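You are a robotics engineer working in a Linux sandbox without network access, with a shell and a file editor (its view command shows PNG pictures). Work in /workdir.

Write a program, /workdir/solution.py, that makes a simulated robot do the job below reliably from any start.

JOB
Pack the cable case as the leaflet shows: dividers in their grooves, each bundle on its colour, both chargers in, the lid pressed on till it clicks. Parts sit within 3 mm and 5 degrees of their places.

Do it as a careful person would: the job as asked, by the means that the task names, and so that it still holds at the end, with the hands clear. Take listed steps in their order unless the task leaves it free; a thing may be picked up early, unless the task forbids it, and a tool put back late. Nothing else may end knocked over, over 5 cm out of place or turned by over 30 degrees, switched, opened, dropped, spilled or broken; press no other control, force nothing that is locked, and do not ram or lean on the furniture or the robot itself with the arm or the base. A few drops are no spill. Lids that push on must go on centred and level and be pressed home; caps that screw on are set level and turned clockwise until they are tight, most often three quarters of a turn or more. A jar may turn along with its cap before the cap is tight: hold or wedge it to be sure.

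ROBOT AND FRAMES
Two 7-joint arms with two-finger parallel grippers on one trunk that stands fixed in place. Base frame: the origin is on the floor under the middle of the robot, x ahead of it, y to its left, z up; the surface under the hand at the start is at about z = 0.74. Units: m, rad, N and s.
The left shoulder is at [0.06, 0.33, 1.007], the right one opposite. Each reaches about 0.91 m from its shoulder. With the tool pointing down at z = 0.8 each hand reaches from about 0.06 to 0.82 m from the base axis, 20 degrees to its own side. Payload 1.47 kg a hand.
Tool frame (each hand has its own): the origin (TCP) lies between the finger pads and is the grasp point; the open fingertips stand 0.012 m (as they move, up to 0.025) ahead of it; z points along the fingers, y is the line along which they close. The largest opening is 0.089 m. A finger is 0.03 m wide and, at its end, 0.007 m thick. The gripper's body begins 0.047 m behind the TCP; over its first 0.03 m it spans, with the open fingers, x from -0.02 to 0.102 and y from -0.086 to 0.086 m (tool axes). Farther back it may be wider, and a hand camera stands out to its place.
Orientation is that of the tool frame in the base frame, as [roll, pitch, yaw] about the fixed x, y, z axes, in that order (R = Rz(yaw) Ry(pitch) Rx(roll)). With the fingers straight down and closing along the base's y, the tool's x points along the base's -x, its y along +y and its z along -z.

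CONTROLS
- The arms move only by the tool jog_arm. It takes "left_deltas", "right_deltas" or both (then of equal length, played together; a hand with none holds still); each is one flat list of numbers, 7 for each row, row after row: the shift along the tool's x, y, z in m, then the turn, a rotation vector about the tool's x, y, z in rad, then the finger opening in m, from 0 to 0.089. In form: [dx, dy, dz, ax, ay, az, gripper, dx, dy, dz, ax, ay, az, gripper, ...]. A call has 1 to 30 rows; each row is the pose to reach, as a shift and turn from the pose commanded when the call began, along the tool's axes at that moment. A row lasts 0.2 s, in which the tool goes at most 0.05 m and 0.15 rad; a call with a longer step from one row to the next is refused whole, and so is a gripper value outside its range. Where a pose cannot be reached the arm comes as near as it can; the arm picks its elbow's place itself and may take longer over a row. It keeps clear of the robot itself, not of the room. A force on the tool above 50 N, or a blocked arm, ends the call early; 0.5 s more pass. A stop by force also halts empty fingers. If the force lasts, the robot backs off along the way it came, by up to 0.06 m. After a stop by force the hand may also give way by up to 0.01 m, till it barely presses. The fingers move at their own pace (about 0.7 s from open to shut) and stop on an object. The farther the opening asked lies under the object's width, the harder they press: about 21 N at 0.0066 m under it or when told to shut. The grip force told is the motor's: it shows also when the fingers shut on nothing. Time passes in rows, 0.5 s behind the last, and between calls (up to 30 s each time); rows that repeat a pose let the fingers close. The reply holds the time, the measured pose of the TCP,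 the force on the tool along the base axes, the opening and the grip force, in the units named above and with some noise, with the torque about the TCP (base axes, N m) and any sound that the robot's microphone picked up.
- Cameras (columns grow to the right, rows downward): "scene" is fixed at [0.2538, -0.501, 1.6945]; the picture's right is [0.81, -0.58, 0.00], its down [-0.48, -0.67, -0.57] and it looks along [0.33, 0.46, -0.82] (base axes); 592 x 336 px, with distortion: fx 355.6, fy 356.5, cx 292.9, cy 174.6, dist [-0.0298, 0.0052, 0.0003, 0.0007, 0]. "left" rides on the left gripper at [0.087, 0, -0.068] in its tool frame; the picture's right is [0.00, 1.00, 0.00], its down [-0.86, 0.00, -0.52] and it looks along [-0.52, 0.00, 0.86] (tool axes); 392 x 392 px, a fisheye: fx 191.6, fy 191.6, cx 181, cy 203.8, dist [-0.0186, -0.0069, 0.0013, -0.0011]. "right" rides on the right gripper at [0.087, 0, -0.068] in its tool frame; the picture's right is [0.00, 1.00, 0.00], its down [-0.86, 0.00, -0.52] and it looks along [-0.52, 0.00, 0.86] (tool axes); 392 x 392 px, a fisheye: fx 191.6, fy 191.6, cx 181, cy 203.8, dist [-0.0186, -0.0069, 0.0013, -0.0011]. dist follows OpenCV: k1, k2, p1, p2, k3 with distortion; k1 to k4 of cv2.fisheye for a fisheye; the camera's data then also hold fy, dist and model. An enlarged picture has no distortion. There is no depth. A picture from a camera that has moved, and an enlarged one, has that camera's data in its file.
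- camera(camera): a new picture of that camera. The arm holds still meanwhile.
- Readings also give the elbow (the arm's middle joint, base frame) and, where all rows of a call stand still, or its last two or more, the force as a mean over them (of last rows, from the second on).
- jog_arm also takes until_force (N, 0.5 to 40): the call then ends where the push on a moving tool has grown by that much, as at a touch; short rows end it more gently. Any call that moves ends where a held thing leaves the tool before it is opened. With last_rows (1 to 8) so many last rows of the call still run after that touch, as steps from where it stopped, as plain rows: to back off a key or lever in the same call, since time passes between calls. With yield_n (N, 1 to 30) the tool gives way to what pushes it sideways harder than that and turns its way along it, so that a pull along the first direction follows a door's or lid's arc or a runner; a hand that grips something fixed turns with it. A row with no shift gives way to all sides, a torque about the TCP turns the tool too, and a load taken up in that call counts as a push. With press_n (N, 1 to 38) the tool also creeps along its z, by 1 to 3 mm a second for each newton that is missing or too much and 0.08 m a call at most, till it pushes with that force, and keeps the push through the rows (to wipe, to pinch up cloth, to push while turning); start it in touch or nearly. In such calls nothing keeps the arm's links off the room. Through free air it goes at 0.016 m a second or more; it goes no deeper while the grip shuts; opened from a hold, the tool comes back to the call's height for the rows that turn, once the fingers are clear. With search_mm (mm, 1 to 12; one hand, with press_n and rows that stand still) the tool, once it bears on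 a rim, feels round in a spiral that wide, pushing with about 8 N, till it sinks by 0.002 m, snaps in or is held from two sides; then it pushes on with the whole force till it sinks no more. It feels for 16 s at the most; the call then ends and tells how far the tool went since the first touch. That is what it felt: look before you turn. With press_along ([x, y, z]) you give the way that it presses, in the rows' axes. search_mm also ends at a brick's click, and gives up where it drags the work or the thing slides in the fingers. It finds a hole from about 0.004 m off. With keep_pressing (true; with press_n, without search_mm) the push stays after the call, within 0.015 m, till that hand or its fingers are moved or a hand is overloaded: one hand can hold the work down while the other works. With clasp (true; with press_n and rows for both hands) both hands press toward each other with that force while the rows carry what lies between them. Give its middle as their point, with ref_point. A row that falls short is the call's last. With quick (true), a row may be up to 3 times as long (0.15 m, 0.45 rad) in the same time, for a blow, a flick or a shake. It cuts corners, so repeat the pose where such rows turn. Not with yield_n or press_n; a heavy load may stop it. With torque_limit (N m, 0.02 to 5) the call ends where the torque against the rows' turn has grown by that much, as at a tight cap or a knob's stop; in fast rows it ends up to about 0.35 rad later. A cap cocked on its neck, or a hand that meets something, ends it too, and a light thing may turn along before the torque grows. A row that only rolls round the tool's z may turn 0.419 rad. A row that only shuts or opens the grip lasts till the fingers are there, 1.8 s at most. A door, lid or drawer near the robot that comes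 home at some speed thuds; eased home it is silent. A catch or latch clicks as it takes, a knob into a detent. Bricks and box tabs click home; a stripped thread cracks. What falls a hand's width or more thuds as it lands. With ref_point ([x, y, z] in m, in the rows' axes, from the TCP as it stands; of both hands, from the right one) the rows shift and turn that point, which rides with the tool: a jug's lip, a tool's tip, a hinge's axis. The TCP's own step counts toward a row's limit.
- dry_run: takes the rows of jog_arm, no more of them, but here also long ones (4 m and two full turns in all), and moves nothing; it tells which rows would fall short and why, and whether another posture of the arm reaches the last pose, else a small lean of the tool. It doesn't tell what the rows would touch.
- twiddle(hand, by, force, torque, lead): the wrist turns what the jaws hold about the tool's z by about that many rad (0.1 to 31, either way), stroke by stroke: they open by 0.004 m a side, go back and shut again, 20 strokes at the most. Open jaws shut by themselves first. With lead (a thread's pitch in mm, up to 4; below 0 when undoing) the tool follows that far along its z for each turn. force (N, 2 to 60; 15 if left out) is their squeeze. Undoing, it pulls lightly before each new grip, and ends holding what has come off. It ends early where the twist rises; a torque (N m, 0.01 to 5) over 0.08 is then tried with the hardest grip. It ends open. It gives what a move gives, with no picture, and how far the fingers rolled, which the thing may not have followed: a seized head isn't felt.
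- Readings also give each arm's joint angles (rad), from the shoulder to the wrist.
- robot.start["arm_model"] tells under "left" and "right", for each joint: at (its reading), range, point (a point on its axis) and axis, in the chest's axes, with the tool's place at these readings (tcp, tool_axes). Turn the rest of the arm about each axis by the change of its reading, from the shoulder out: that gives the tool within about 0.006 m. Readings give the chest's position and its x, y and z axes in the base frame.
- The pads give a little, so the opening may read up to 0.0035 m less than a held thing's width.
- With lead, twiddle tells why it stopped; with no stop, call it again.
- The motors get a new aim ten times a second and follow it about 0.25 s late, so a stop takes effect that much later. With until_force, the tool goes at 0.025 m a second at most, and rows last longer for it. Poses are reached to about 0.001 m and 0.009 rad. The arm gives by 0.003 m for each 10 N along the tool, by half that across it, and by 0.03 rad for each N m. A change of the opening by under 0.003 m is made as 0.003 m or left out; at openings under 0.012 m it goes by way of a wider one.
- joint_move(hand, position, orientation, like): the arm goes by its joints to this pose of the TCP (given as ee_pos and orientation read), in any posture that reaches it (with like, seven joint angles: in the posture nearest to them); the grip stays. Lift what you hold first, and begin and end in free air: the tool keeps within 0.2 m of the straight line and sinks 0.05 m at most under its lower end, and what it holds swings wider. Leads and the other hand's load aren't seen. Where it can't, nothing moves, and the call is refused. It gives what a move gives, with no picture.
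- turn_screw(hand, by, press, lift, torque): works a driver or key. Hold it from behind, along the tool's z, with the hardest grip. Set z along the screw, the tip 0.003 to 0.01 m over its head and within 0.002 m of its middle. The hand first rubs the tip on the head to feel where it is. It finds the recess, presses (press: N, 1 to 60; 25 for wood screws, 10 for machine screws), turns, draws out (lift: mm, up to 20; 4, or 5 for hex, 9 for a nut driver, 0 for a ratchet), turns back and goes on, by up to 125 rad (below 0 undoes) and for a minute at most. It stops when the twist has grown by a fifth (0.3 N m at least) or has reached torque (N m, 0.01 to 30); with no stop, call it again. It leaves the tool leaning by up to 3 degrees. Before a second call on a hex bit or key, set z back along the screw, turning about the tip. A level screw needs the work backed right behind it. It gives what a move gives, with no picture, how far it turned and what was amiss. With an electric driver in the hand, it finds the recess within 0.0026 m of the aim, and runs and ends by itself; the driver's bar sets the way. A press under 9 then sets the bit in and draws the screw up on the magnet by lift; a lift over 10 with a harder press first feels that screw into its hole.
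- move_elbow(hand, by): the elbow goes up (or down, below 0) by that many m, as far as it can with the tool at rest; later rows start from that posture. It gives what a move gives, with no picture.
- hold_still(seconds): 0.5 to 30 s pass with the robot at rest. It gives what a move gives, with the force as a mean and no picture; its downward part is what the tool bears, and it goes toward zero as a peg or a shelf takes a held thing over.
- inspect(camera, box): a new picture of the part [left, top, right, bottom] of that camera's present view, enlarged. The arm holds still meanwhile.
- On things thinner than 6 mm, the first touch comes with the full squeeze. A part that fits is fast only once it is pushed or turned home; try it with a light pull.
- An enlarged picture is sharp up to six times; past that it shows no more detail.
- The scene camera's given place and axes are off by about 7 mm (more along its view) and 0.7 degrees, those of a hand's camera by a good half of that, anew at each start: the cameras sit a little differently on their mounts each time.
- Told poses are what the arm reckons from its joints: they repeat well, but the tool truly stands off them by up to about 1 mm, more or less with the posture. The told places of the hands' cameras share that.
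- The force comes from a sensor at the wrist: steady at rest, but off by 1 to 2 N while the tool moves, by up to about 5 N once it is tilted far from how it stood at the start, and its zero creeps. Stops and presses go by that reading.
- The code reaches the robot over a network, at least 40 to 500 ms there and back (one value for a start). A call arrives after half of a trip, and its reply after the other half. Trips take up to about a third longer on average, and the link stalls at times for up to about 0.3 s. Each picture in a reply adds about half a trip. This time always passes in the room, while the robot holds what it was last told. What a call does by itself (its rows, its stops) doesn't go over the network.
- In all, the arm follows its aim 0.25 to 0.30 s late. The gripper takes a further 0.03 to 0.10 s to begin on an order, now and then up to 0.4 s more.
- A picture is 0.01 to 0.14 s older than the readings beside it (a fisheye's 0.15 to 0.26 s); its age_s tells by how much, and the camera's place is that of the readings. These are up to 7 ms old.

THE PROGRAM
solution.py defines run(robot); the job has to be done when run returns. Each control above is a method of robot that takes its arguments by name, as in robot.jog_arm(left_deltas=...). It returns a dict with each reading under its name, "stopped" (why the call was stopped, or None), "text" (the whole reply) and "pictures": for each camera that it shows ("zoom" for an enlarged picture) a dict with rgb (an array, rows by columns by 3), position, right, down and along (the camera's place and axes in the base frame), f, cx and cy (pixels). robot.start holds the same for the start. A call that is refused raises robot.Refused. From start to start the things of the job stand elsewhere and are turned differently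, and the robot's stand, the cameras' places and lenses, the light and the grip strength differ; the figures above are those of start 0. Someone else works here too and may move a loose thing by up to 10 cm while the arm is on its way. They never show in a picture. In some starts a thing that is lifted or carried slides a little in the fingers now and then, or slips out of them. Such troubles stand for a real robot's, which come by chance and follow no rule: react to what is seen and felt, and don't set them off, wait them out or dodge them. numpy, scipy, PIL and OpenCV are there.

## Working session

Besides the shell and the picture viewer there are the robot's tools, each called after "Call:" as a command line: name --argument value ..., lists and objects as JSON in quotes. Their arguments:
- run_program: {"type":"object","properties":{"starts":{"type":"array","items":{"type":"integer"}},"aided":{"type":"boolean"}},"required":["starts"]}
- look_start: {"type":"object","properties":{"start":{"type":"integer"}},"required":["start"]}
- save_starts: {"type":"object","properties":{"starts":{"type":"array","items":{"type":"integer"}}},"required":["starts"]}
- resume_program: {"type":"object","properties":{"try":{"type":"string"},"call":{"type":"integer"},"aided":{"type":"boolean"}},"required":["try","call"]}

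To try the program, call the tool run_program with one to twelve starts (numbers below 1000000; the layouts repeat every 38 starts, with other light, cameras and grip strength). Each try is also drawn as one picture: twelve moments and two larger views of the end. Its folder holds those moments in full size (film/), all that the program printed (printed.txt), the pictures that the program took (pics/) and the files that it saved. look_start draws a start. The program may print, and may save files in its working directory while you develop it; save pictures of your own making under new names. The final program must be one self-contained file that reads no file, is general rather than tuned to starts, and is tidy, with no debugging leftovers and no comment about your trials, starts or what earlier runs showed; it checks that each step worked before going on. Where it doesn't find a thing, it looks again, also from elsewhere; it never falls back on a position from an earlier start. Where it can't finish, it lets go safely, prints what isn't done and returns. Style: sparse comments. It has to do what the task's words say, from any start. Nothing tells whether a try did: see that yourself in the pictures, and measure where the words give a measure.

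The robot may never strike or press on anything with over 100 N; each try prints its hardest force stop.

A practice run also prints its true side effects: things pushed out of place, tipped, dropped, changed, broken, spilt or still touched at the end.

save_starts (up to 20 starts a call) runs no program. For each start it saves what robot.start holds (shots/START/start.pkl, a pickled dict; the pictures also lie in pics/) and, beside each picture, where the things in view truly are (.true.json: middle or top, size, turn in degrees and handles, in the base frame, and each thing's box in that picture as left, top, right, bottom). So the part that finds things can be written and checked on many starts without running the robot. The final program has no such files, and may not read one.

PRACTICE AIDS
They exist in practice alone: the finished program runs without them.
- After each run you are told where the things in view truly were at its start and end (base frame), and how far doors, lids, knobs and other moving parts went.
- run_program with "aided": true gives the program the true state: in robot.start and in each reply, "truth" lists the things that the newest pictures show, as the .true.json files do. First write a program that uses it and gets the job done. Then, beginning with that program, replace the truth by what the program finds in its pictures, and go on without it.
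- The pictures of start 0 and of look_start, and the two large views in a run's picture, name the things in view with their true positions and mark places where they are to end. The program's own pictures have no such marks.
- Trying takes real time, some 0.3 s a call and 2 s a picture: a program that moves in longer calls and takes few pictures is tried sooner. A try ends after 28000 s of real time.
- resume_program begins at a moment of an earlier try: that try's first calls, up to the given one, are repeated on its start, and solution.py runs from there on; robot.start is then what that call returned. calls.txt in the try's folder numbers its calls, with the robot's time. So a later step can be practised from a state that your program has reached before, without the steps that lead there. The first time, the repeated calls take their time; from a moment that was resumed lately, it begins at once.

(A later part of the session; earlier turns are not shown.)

```bash
cd /workdir && cat src/m_arm.py
```

```text
# The arms.

SCATTER = np.array([0.7 * MM] * 3 + [0.0055] * 3)
JOINT_EASE = np.array([1, 1, 0.06, 1, 1, 1, 1])
HAND_HULL = np.vstack([
    corners((-0.015, -0.035, 0.0), (0.015, 0.035, 0.02)),
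    corners((-0.02, -0.086, -0.077), (0.04, 0.086, -0.047)),
    corners((0.04, -0.035, -0.09), (0.11, 0.035, -0.047)),
    corners((-0.06, -0.06, -0.27), (0.06, 0.06, -0.15)),
])


def eased(rows):
    """The parts of a way that sets out and ends gently, at no more than 1 / rows a row."""
    even = np.linspace(0, 1, int(1.35 * rows) + 2)[1:]
    return even - 0.3 * np.sin(2 * np.pi * even) / (2 * np.pi)


class Arm:
    def __init__(self, robot, side, has_room):
        self.robot, self.side, self.has_room = robot, side, has_room
        start, model = robot.start, robot.start["arm_model"][side]
        chest = frame(start["chest position"], start["chest axes"])
        self.model_angles, self.limits = np.array(model["at"]), np.array(model["range"])
        self.model_points = apply(chest, model["point"])
        self.model_axes = np.array([chest[:3, :3] @ axis / norm(axis) for axis in model["axis"]])
        self.model_tool = chest @ frame(model["tcp"], model["tool_axes"])
        self.shoulder, self.wrist = self.model_points[0], apply(inv(self.model_tool), self.model_points[4])
        self.take_in(start)
        self.aim, self.gap = self.tool, min(self.opening, 0.089)
        self.picture = start["pictures"][side]
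        camera = frame(self.picture["position"], [self.picture[axis] for axis in ("right", "down", "along")])
        self.mount = self.told_mount = inv(self.tool) @ camera
        self.height = TABLE + 8 * MM
        self.home = shift(self.shoulder[0] + 0.27, self.shoulder[1], TABLE + 0.24) @ hand(0)
        self.other_home = place_of(self.home)[:2] * (1, -1)

    def take_in(self, reply):
        self.reply = reply
        self.tool = shift(*reply[self.side + "_ee_pos"])
        self.tool[:3, :3] = Rotation.from_euler("xyz", reply[self.side + "_orientation"]).as_matrix()
        self.opening, self.squeeze = reply[self.side + "_opening"], reply[self.side + "_grip_force"]
        self.angles, self.support = np.array(reply[self.side + "_joint angles"]), reply[self.side + "_force"][2]

    def bearing(self, pose):
        x, y, _ = place_of(pose) - self.shoulder
        return np.arctan2(y, x)

    def links(self, angles):
        """The tool's pose at these joint angles, a point on each joint's axis and the axes."""
        moved, points, axes = np.eye(4), [], []
        for point, axis, angle in zip(self.model_points, self.model_axes, angles - self.model_angles):
            points.append(apply(moved, point))
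            axes.append(moved[:3, :3] @ axis)
            moved = moved @ shift(*point) @ turn(*axis * angle) @ shift(*-point)
        return moved @ self.model_tool, np.array(points), np.array(axes)

    def is_clear(self, angles):
        tool, points, axes = self.links(angles)
        hull = np.vstack([apply(tool, HAND_HULL), points[3] + np.outer((-0.135, 0.135), axes[3])])
        return self.has_room(hull) and norm(hull[:, :2] - self.other_home, axis=1).min() > 0.11

    def posture(self, pose):
        """Joint angles, with the elbow up, that reach a pose with room to spare, or None."""
        sense, bearing = np.sign(self.model_axes[0, 2]), self.bearing(pose)
        twist = wrap(heading(pose) - bearing)
        angles = np.array([sense * bearing, 0.5, 0, 1.6, 0, 1.0, -sense * twist])
        for leeway in np.geomspace(1e-4, 5e-3, 25):
            tool, points, axes = self.links(angles)
            spin = cv2.Rodrigues(pose[:3, :3] @ tool[:3, :3].T)[0][:, 0]
            error = np.r_[place_of(pose) - place_of(tool), 0.3 * spin]
            if norm(error) < leeway:
                angles[6] = wrap(angles[6])
                roomy = ((angles > self.limits[:, 0] + 0.08) & (angles < self.limits[:, 1] - 0.08)).all()
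                return angles if roomy and 0.55 < angles[3] < 3.0 and self.is_clear(angles) else None
            slopes = np.r_[np.cross(axes, place_of(tool) - points).T, 0.3 * axes.T] * JOINT_EASE
            change = JOINT_EASE * np.linalg.solve(slopes.T @ slopes + 1e-4 * np.eye(7), slopes.T @ error)
            angles += change / max(1, np.abs(change).max() / 0.4)
        return None

    def reaches(self, *poses, spare=0.0):
        """Whether the arm can come down to each of the poses from its travelling height."""
        for pose in poses:
            pose = shift(spare * np.cos(self.bearing(pose)), spare * np.sin(self.bearing(pose))) @ pose
            low = self.posture(pose)
            high = None if low is None else self.posture(aloft(pose))
            if high is None or max(np.abs(high - low)[[0, 1, 3, 5]].max(), abs((high - low)[[4, 6]].sum())) > 1.0:
                return False
        return True

    def follow(self, poses, **options):
        """Plays poses as rows. Returns whether the arm got through without a stop."""
        for first in range(0, len(poses), 21):
            part = poses[first:first + 21]
            rows = [np.r_[change_of(inv(self.aim) @ pose), self.gap] for pose in part]
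            self.take_in(self.robot.jog_arm(**{self.side + "_deltas": np.ravel(rows).tolist()}, **options))
            if self.reply["stopped"]:
                line = [between(a, b, k / 8) for a, b in zip([self.aim, *part], part) for k in range(9)]
                self.aim = min(line, key=lambda pose: distance(pose, self.tool))
                if "row's line" not in self.reply["stopped"]:
                    self.settle()
                return False
            self.aim = part[-1]
            if not options and distance(self.aim, self.tool) > 6 * MM:
                self.settle()
                return False
        return True

    def settle(self):
        """Comes to rest after a stop, and goes on from where the tool is."""
        self.take_in({**self.robot.hold_still(seconds=1), "stopped": self.reply["stopped"], "text": self.reply["text"]})
        self.aim = self.tool

    def play(self, poses):
        """Plays poses in free air and comes to rest."""
        if not self.follow([*poses, poses[-1]]):
            raise Setback(f"the {self.side} arm {self.reply['stopped'] or 'fell short'}")
        error = change_of(inv(self.aim) @ self.tool)
        self.aim = self.aim @ step(error - np.clip(error, -SCATTER, SCATTER))

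    def move(self, *goals, pace=0.04):
        poses = [self.aim]
        for goal in goals:
            start, turning = poses[-1], norm(change_of(inv(poses[-1]) @ goal)[3:])
            poses += [between(start, goal, part) for part in eased(max(distance(start, goal) / pace, turning / 0.13))]
        self.play(poses[1:])

    def glide(self, goal):
        """Goes across, turning about the upright, so that what the hand holds stays level."""
        def wrist(pose):
            return (apply(pose, self.wrist) - self.shoulder)[:2]

        if (angles := self.posture(goal)) is None:
            raise Setback(f"the {self.side} arm has no way there")
        headings = np.unwrap([heading(self.links(part)[0]) for part in np.linspace(self.angles, angles, 16)])
        twist = headings[-1] - headings[0]
        start, end, poses = self.aim, twisted(goal, -twist), []
        reaches = norm(wrist(start)), norm(wrist(goal))
        turning = abs(twist) + norm(change_of(inv(start) @ end)[3:])
        for part in eased(max(distance(start, goal) / 0.025, turning / 0.12)):
            pose = twisted(between(start, end, part), part * twist)
            reach = norm(wrist(pose))
            excess = 1 - np.clip(reach, min(*reaches, 0.25), max(*reaches, 0.58)) / reach
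            poses.append(shift(*-excess * wrist(pose)) @ pose)
        self.play(poses)

    def swing(self, goal):
        """Goes by the joints to a pose in free air, with the elbow up."""
        if (angles := self.posture(goal)) is None:
            raise Setback(f"the {self.side} arm has no way there")
        try:
            self.take_in(self.robot.joint_move(hand=self.side, position=place_of(goal).tolist(), like=angles.tolist(),
                                            orientation=Rotation.from_matrix(goal[:3, :3]).as_euler("xyz").tolist()))
        except self.robot.Refused:
            return self.glide(goal)
        self.aim = goal
        if self.reply["stopped"] or distance(goal, self.tool) > 4 * MM:
            self.settle()
            raise Setback(f"the {self.side} arm {self.reply['stopped'] or 'fell short'}")

    def is_near(self, goal):
        return norm((goal - self.aim)[:2, 3]) < 0.02 and norm(change_of(inv(self.aim) @ goal)[3:]) < 0.2

    def carry(self, goal):
        """Takes what the hand holds just high enough to clear the case, across and down."""
        if not self.is_near(goal):
            if self.aim[2, 3] < CARRY - 2 * MM:
                self.move(aloft(self.aim, CARRY), pace=0.02)
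            self.glide(aloft(goal, CARRY))
        self.move(goal, pace=0.02)

    def travel(self, goal):
        """Goes up to a safe height, across and down; where the way is not clear it leads through half reach."""
        def drawn_in(pose):
            return shift(*self.shoulder[:2], CRUISE + 0.05) @ turn(z=self.bearing(pose)) @ shift(0.48) @ hand(0)

        if self.is_near(goal):
            return self.move(goal)
        if self.aim[2, 3] < CRUISE - 0.005:
            self.move(aloft(self.aim))
        if (angles := self.posture(aloft(goal))) is not None:
            way = np.linspace(self.angles, angles, 12)[1:-1]
            if not all(self.is_clear(part) and self.links(part)[0][2, 3] > CRUISE - 0.025 for part in way):
                self.swing(drawn_in(self.aim))
                self.swing(drawn_in(goal))
        self.swing(aloft(goal))
        return self.move(goal)

    def feel(self, goal, force=3.0, pace=1.2 * MM):
        """Goes slowly towards a goal. Returns whether it got there without touching."""
        turning = norm(change_of(inv(self.aim) @ goal)[3:])
        count = int(max(distance(goal, self.aim), 0.07 * turning) / pace) + 1
        free = self.follow([between(self.aim, goal, (k + 1) / count) for k in range(count)], until_force=force)
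        if "left the tool" in (self.reply["stopped"] or ""):
            raise Setback("it slipped out of the fingers")
        return free

    def drag(self, goal, force):
        """Bears down on what is under the fingertips and takes it along."""
        self.follow([self.aim] * 4, press_n=force)
        start, goal = self.tool, raised(goal, self.tool[2, 3] - goal[2, 3])
        self.aim = start
        self.follow([between(start, goal, min(k / 8, 1)) for k in range(1, 10)], press_n=force)
        self.aim = self.tool

    def heard_click(self):
        return any(sound in self.reply["text"] for sound in ("snap", "click"))

    def grip(self, gap):
        self.gap = gap
        self.follow([self.aim])

    def rise(self, height, pace=0.015):
        self.move(raised(self.aim, height), pace=pace)

    def view(self, picture):
        return View(picture, self.tool, self.opening, self.mount)

    def look(self, point=None, radius=0.0):
        """A picture from the hand; with a point, an enlarged one of the ball round it."""
        if point is not None:
            wide = self.view(self.picture)
            middle = wide.project(point)
            half = max(radius / wide.pixel_size(point), 32)
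            size = wide.rgb.shape[1::-1]
            box = np.r_[np.maximum(middle - half, 0), np.minimum(middle + half, size)].round().astype(int)
            if half < 130 and (box[2:] - box[:2]).min() > 30:
                return self.view(self.robot.inspect(camera=self.side, box=box.tolist())["pictures"]["zoom"])
        return self.view(self.robot.camera(camera=self.side)["pictures"][self.side])

    def vantage(self, point, away, lean):
        """The tool's pose from which the camera has a point in the free middle of its picture."""
        facing = hand(self.bearing(shift(*point)), lean)
        camera = facing @ self.mount
        return shift(*point - away * camera[:3, :3] @ (0, -0.33, 0.94) - place_of(camera)) @ facing
```

```bash
cd /workdir && cat src/p_job.py
```

```text
# The work place.

LOOKOUTS = np.array([(0.05, -0.275), (-0.08, -0.24), (0.15, -0.22), (0.15, 0), (-0.13, 0), (0.08, 0.31), (-0.06, 0.3),
                     (0.12, 0.42), (-0.21, -0.17), (-0.21, 0.17)])
ROLLS = (0, 4, -4, 8, -8, 12, -12, 17, -17)
HALF_TURNS = (np.eye(4), turn(z=np.pi))


@dataclass
class Jaws:
    """The opening to come with, the readings of a good grip, how early the fingers may land, the most weight."""

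    gap: float
    least: float
    most: float
    slack: float = 0.0
    load: float = 1.6

    def hold(self, opening):
        return self.least < opening < self.most


@dataclass
class Grasp:
    """How a thing is taken: hold is the tool's pose in its frame, seat its goal in the case's frame."""

    thing: np.ndarray
    hold: np.ndarray
    seat: np.ndarray
    jaws: Jaws
    arm: Arm = None

    @property
    def tool(self):
        return self.thing @ self.hold

    @property
    def approach(self):
        return backed(self.tool, 0.04)

    @property
    def carried(self):
        return self.arm.tool @ inv(self.hold)


def pinches(spot, yaws, leans, rolls=(0,), width=0.0):
    """Holds at a spot, the best first."""
    pairs = sorted(itertools.product(leans, rolls), key=lambda pair: leans.index(pair[0]) + abs(pair[1]) / 3)
    return [pinch(spot, yaw, lean * DEG, roll * DEG, width) for lean, roll in pairs for yaw in yaws]


def touches(spot):
    return pinches(spot, np.arange(4) * np.pi / 2, (0, 10, 20, 30))


def first(options):
    return next((option for option in options if option is not None), None)


class Bench:
    """Looking, reaching and gripping at the work place."""

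    def __init__(self, robot):
        self.robot = robot
        self.arms = [Arm(robot, side, self.has_room) for side in ("left", "right")]
        self.case = self.origin = self.grasp = None
        self.outline, self.cross_walls = case_outline(), CROSS_WALLS
        self.setbacks, self.fallen, self.width = 0, False, 0.0
        self.known, self.blocked, self.views = [], [], []

    def nearest(self, point):
        return sorted(self.arms, key=lambda arm: norm(arm.shoulder - point))

    def use(self, arm):
        """Sends the other arm home."""
        for other in self.arms:
            if other is not arm and distance(other.aim, other.home) > 0.01:
                other.travel(other.home)
        self.case = level((*self.case[:2, 3], arm.height), yaw_of(self.case))

    def has_room(self, points):
        """Whether points are clear of the leaflet and the wall."""
        if self.origin is None:
            return True
        x, y, z = apply(inv(self.origin), points).T
        return (x < 0.273 + 0.55 * z).all() and (y < 0.54).all()

    def inspect(self, point, away, radius=None, steps=((0, 0, 0),), arm=None):
        """The arm that looked at a point from above, and its view after each of the steps to the side."""
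        for arm, lean in itertools.product([arm] if arm else self.nearest(point), (11, 21, 31, 41, 51, 1, -9)):
            poses = [shift(*side) @ arm.vantage(point, away, lean * DEG) for side in steps]
            if arm.reaches(*poses):
                self.use(arm)
                arm.gap, views = 0.0, []
                for pose in poses:
                    arm.travel(pose)
                    views.append(arm.look(point, radius) if radius else arm.look())
                return arm, views
        raise OutOfReach("a place could not be looked at")

    def is_over_case(self, pose, margin):
        return (np.abs(place_of(inv(self.case) @ pose)[:2]) < (0.07 + margin, 0.155 + margin)).all()

    def meets_case(self, tool, gap):
        """Whether open fingers would stand in one of the case's walls."""
        finger = np.mgrid[-15:16:5, 0:14:6.5, -14:23:12].reshape(3, -1).T * MM + (0, gap / 2, 0)
        x, y, z = apply(inv(self.case) @ tool, np.vstack([finger, finger * (1, -1, 1)])).T
        in_wall = (np.abs(x) > 0.063) | (np.abs(y[:, None] - self.cross_walls).min(1) < 4 * MM)
        return (in_wall & (np.abs(x) < 0.072) & (np.abs(y) < 0.157) & (z < RIM)).any()

    def beside(self, chart):
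        """The cells that lie beside the work place."""
        x, y, _ = np.moveaxis(apply(inv(self.origin), chart.points), -1, 0)
        return (x > 0.268) | (y < -0.388) | (y > 0.535)

    def off_limits(self, chart):
        """The cells beside the work place and those of the case or, after a setback, of known parts of it."""
        if self.setbacks and self.is_over_case(chart.pose, 0.045):
            return np.any([self.beside(chart), *(chart.covered_by(apply(self.case, part)) for part in self.known)], 0)
        return self.beside(chart) | over_case(chart, self.case)

    def survey(self, expected, height, pitch):
        """Yields a chart from one lookout after another; after a setback the first shows the case."""
        lookouts = sorted(LOOKOUTS, key=lambda lookout: norm(lookout - expected))
        for spot in [self.case] * (self.setbacks > 0) + [self.origin @ shift(x, y) for x, y in lookouts]:
            with suppress(OutOfReach):
                arm, (view,) = self.inspect(place_of(spot), 0.27)
                yield Chart(view, raised(spot, arm.height - spot[2, 3] + height), 0.27, 0.28, pitch)

    def stereo(self, point, radius, across=None):
        """Two views of a point from places that lie apart along a direction, by default side by side."""
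        outward = turn(z=self.nearest(point)[0].bearing(shift(*point)))
        across = outward[:3, 1] if across is None else across
        steps = np.outer(np.array([0.045, -0.045]) - 0.015 * (across @ outward[:3, 0]), across)
        self.views = self.inspect(point, 0.175, radius, steps)[1]
        return self.views

    def clutter(self, tool, gap):
        """How uneven the last two views are where the open fingers would come down."""
        spots = [tool @ shift(0, side * (gap / 2 + 0.006), 0.015) for side in (1, -1)]
        return max(np.log(Chart(view, spot, 0.017, 0.008, MM).rgb + 20).std((0, 1)).mean()
                   for view in self.views for spot in spots)

    def free_places(self):
        """Yields poses on the bare table in front of the board."""
        view = self.inspect(apply(self.origin, (-0.15, 0, 0)), 0.27)[1][0]
        for y in (0, 0.06, -0.06, 0.12, -0.12, 0.18, -0.18):
            spot = self.origin @ shift(-0.15, y, TABLE - self.origin[2, 3]) @ turn(z=np.pi / 2)
            chart = Chart(view, spot, 0.08, 0.045, 3 * MM)
            if chart.seen.mean() > 0.8 and is_wood(chart.rgb[chart.seen]).mean() > 0.99:
                yield from (spot @ turn(z=yaw * DEG) for yaw in (0, 180, 25, -25, 155, -155))

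    def find_case(self, arm):
        for x, y in ((0, 0), (-0.05, 0.1), (-0.05, -0.1)):
            if self.grasp:
                arm.rise(0.04)
                view = arm.look()
            else:
                view = self.inspect(apply(self.origin, (x, y, 0)), 0.29, arm=arm)[1][0]
            rough = spot_case(view, arm.height)
            if rough is not None and (case := fit_case(view, rough, self.outline, 14 * MM)) is not None:
                self.case = case
                return
        raise Setback("the case was not found")

    def hover(self, arm, pose_on_case):
        """Goes to a pose over the case, wherever that now stands, and returns the view from there."""
        for _ in range(4):
            if not arm.reaches(self.case @ pose_on_case):
                raise Setback("the case is out of reach")
            (arm.carry if self.grasp else arm.travel)(self.case @ pose_on_case)
            view = arm.look()
            before, case = self.case, fit_case(view, self.case, self.outline, 7 * MM)
            if case is None:
                self.find_case(arm)
                continue
            self.case = case
            if distance(before, case) < 4 * MM:
                return view
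        raise Setback("the case could not be sighted")

    def prepare(self):
        views = [arm.view(arm.picture) for arm in self.arms]
        for arm in self.arms:
            arm.swing(arm.home)
        looks = itertools.chain(views, (arm.look() for arm in self.arms))
        self.case = first(spot_case(view, self.arms[0].height) for view in looks)
        if self.case is None:
            raise Setback("the case was not found")
        self.origin = self.case
        for arm in self.arms:
            self.persist(self.calibrate, arm)
        self.origin = self.case

    def calibrate(self, arm):
        """Finds the case's height by touch, then the camera's mount from several views of the case."""
        self.use(arm)
        arm.gap, arm.mount = 0.0, arm.told_mount
        outward = np.r_[(place_of(self.case) - arm.shoulder)[:2], 0]
        stations = [level(place_of(self.case) - outward * max(0, 1 - reach / norm(outward)) + (0, 0, 0.15),
                          arm.bearing(self.case)) for reach in (0.62, 0.58, 0.54, 0.5)]
        views = []
        for side, twist in ((0.08, 0), (0, -2), (0, 0), (0, 2), (-0.08, 0)):
            stands = [station @ shift(y=side) @ hand(twist) for station in stations]
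            arm.travel(next(filter(arm.reaches, stands), stands[-1]))
            views.append(arm.look())
        for view in views[2:] + views[:2]:
            if (pose := spot_case(view, arm.height)) is not None:
                break
        else:
            raise Setback("the case was not found")
        self.case = pose = slide_to_edges(view, pose, self.outline, 14 * MM, 0.07, 2 * MM)
        floors = [pinch(pose @ shift(-0.01, LANES[colour], FLOOR)) for colour in (3, 2, 1, 4, 0)]
        floor = next(filter(arm.reaches, floors), floors[-1])
        arm.travel(raised(floor, 0.045))
        if not arm.feel(raised(floor, 0.012), pace=4 * MM) or arm.feel(raised(floor, -0.012)):
            raise Setback("the case's floor was not felt")
        height = apply(arm.tool, (0, 0, finger_length(0) - 0.6 * MM))[2] - FLOOR
        views.append(arm.look())
        arm.rise(0.03)
        spread = (10 * MM, 10 * MM, 0.2 * MM, 0.001, 0.001, 0.03)
        reaches = np.array([9, 7, 5, 3, 2, 1.5, 1, 1]) * MM
        pose, mount, share = fit(views, raised(pose, height - pose[2, 3]), self.outline, spread, reaches,
                                 (5 * MM,) * 3 + (0.008,) * 3)
        if share < 0.6:
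            raise Setback("the views of the case disagree")
        arm.mount, arm.height, self.case = arm.mount @ mount, height, level((*pose[:2, 3], height), yaw_of(pose))

    def suits(self, arm, grasp):
        """Whether an arm can both take a thing and seat it, with a grip that has not just failed."""
        tips = grasp.tool @ shift(z=finger_length(0))
        if any(distance(tips, tried) < 0.011 and abs(tips[:3, 1] @ tried[:3, 1]) > 0.9 for tried in self.blocked):
            return False
        return (arm.reaches(grasp.tool, spare=6 * MM) and arm.reaches(grasp.approach)
                and arm.reaches(self.case @ grasp.seat @ grasp.hold, spare=0.03))

    def plan(self, grasps):
        """The first of the grasps that suits an arm, or None."""
        return first(replace(grasp, arm=arm) for grasp in grasps
                     for arm in self.nearest(place_of(grasp.thing)) if self.suits(arm, grasp))

    def take(self, grasp, sight=None):
        """Takes a thing. sight(arm, pose) gives its pose as seen from just above it, or None."""
        arm, jaws = grasp.arm, grasp.jaws
        self.use(arm)
        self.blocked.append(grasp.tool @ shift(z=finger_length(0)))
        arm.gap = jaws.gap
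        for _ in range(3):
            if not arm.reaches(grasp.tool, grasp.approach):
                raise Blocked("it lies out of reach")
            arm.travel(grasp.approach)
            if (seen := sight(arm, grasp.thing) if sight else grasp.thing) is None:
                raise Blocked("it is no longer where it was")
            grasp.thing = seen
            if distance(arm.aim, grasp.approach) < 5 * MM:
                break
        else:
            raise Blocked("it could not be sighted")
        arm.move(grasp.approach)
        unloaded = arm.support
        if not arm.feel(grasp.tool, force=4, pace=2.5 * MM):
            early = distance(arm.tool, grasp.tool)
            arm.move(backed(arm.tool, MM))
            if early > jaws.slack:
                arm.move(grasp.approach)
                raise Blocked("the fingers met something")
            grasp.thing = arm.aim @ inv(grasp.hold)
        arm.grip(0.0)
        self.width = arm.opening
        if not jaws.hold(self.width):
            arm.grip(jaws.gap)
            raise Blocked(f"the grip read {self.width:.4f} m")
        self.grasp = grasp
        arm.move(backed(grasp.tool, 0.012), backed(grasp.tool, 0.045), pace=0.012)
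        if not jaws.hold(arm.opening):
            raise Blocked("it slipped while it was lifted")
        if unloaded - arm.support > jaws.load:
            raise Blocked("something else came along")
        self.blocked.clear()

    def release(self, gap):
        self.grasp.arm.grip(gap)
        self.grasp = None

    def put_down(self, place):
        arm, goal = self.grasp.arm, place @ self.grasp.hold
        arm.carry(raised(goal, 0.025))
        arm.feel(raised(goal, -4 * MM), pace=1.5 * MM)
        self.release(self.grasp.jaws.gap)
        arm.move(backed(arm.aim, 0.05), pace=0.015)

    def set_aside(self, thing, holds, jaws, places, sight=None):
        """Moves a thing to one of the places, and returns that."""
        places = list(itertools.islice(places, 6))
        holds = sorted(holds, key=lambda hold: self.meets_case(thing @ hold, jaws.gap))
        grasp = self.plan(Grasp(thing, hold, inv(self.case) @ place, jaws) for hold in holds for place in places)
        if grasp is None:
            raise Setback("it lies out of reach")
        place = self.case @ grasp.seat
        self.take(grasp, sight)
        self.put_down(place)
        return place

    def draw_away(self, middle, spots):
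        """Drags a thing off the case where the fingers have no room at the spots along it. Returns the shift."""
        middle = inv(self.case) @ middle
        spots = apply(middle, np.outer(spots, (1, 0, 0))) * (1, 1, 0)
        away = min(spots - np.clip(spots, (-0.07, -0.155, 0), (0.07, 0.155, 0)), key=norm)
        if not (self.setbacks and middle[2, 3] < 0.026 and 0 < norm(away) < 0.034):
            return np.eye(4)
        top = shift(*place_of(middle) + away * max(0.017 / norm(away) - 1, 0) + (0, 0, 0.01))
        way = shift(*self.case[:3, :3] @ away * (0.042 / norm(away) - 1))
        arm, _ = self.poke(touches(top), 4, beyond=8 * MM)
        arm.drag(way @ arm.aim, 6)
        arm.rise(0.04)
        return way

    def fish(self, expected, find_boxes, jaws, spots):
        """Takes a thing that lies askew by one of the spots along it and lays it on the bare table.

        Returns the pose of its middle there, with y across the grip.
        """
        lump = first(measure_lump(self.stereo(place_of(box), 0.09), place_of(box), find_boxes)
                     for chart in self.survey(expected, 0.025, 1.3 * MM) for box in find_boxes(chart))
        if lump is None:
            raise Setback("it was not found")
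        lump = self.draw_away(lump, spots) @ lump
        holds = [hold for z, x in itertools.product((-0.008, -0.003, 0.002, 0.007), spots)
                 for hold in pinches(shift(x, 0, z), (0, np.pi), (0, 10, 20), ROLLS[:5], 0.03)
                 if not any(self.meets_case(lump @ hold, gap) for gap in np.linspace(0, jaws.gap, 4))]
        return self.set_aside(lump, holds, jaws, (raised(place, 0.012) for place in self.free_places()))

    def meeting(self, grasps):
        """A thing's pose in mid-air at which two arms can hold it, each from its own side, or None."""
        def awkwardness(pose):
            return max((pose @ grasp.hold)[:3, 2] @ (-0.3, np.sign(grasp.arm.shoulder[1]), 0.8) for grasp in grasps)

        angles = np.arange(0, 360, 15) * DEG
        poses = [level((0.41, 0, TABLE + 0.15), yaw) @ turn(x=roll) for yaw in angles for roll in angles]
        return first(pose for pose in sorted(poses, key=awkwardness)[:16] if all(
            grasp.arm.posture(pose @ grasp.hold @ shift(z=-back)) is not None for grasp in grasps for back in (0, 0.1)
        ))

    def turn_over(self, pairs, sight=None):
        """Takes a thing by one grasp of a pair and passes it to the other hand. Returns that hand's grasp, or None."""
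        for pair, arms in itertools.product(pairs, itertools.permutations(self.arms)):
            giving, taking = (replace(grasp, arm=arm) for grasp, arm in zip(pair, arms))
            if all(map(self.suits, arms, pair)) and (meeting := self.meeting((giving, taking))) is not None:
                break
        else:
            return None
        giver, taker = arms
        self.take(giving, sight)
        giver.carry(aloft(self.case @ giving.seat @ giving.hold, TABLE + 0.175))
        giver.swing(meeting @ giving.hold)
        taker.gap = taking.jaws.gap + 0.01
        taker.swing(meeting @ taking.hold @ shift(z=-0.1))
        taker.move(meeting @ taking.hold @ shift(z=-0.04))
        if taker.feel(meeting @ taking.hold, force=4, pace=2.5 * MM):
            taker.grip(0.0)
        passed = taker.gap == 0 and taking.jaws.hold(taker.opening)
        self.grasp, idle = (taking, giving) if passed else (giving, taking)
        idle.arm.grip(idle.jaws.gap)
        idle.arm.move(idle.arm.aim @ shift(z=-0.1), pace=0.015)
        idle.arm.swing(idle.arm.home)
        self.grasp.arm.swing(aloft(taking.tool if passed else self.case @ giving.seat @ giving.hold, TABLE + 0.175))
        if not passed:
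            raise Setback("the other hand missed it")
        return taking

    def poke(self, poses, force, gap=0.0, beyond=4 * MM):
        """Brings the tool down on the case to the handiest of the poses. Returns the arm and how far above it rests."""
        def effort(option):
            return norm(change_of(inv(option[0].aim) @ option[1]) * (10, 10, 10, 1, 1, 1))

        options = sorted(itertools.product(self.arms, [self.case @ pose for pose in poses]), key=effort)
        if (option := first(option for option in options if option[0].reaches(option[1]))) is None:
            raise Setback("the case is out of reach")
        arm, goal = option
        self.use(arm)
        arm.gap = gap
        arm.travel(raised(goal, 0.06 if self.fallen else 0.028))
        if arm.feel(raised(goal, 0.005), force, pace=2.5 * MM):
            arm.feel(raised(goal, -beyond - force * 0.4 * MM), force)
        return arm, arm.tool[2, 3] - goal[2, 3] + 0.6 * MM

    def is_seated(self, top):
        """Presses on a part, to feel whether its top is where it should be."""
        arm, height = self.poke(touches(top), 7)
        arm.rise(0.035)
        return abs(height) < 2 * MM

    def probe(self, arm, stroke, offsets, force=3.0):
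        """Tries stroke(offset), a pose above an opening and one in it, until the way is free."""
        for offset in offsets:
            above, inside = stroke(offset)
            arm.move(above, pace=6 * MM)
            if arm.feel(inside, force):
                return offset
        arm.move(above, pace=6 * MM)
        raise Setback("it did not go in")

    def recover(self):
        """Puts what is held back where it came from and raises the hands."""
        if (grasp := self.grasp) and grasp.arm.opening < 1.2 * MM:
            self.fallen = True
        elif grasp:
            with suppress(Setback):
                self.put_down(grasp.thing)
            grasp.arm.grip(grasp.jaws.gap)
        self.grasp = None
        for arm in self.arms:
            with suppress(Setback):
                arm.move(aloft(arm.aim), pace=0.01)

    def persist(self, action, *arguments, tries=15):
        self.blocked = []
        for self.setbacks in range(tries):
            try:
                return action(*arguments)
            except (Setback, self.robot.Refused, ValueError, IndexError, cv2.error) as trouble:
                print(f"{action.__name__}: {trouble}")
                self.recover()
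                if not isinstance(trouble, Blocked):
                    self.blocked.clear()
        raise Setback(f"given up after {tries} tries")
```

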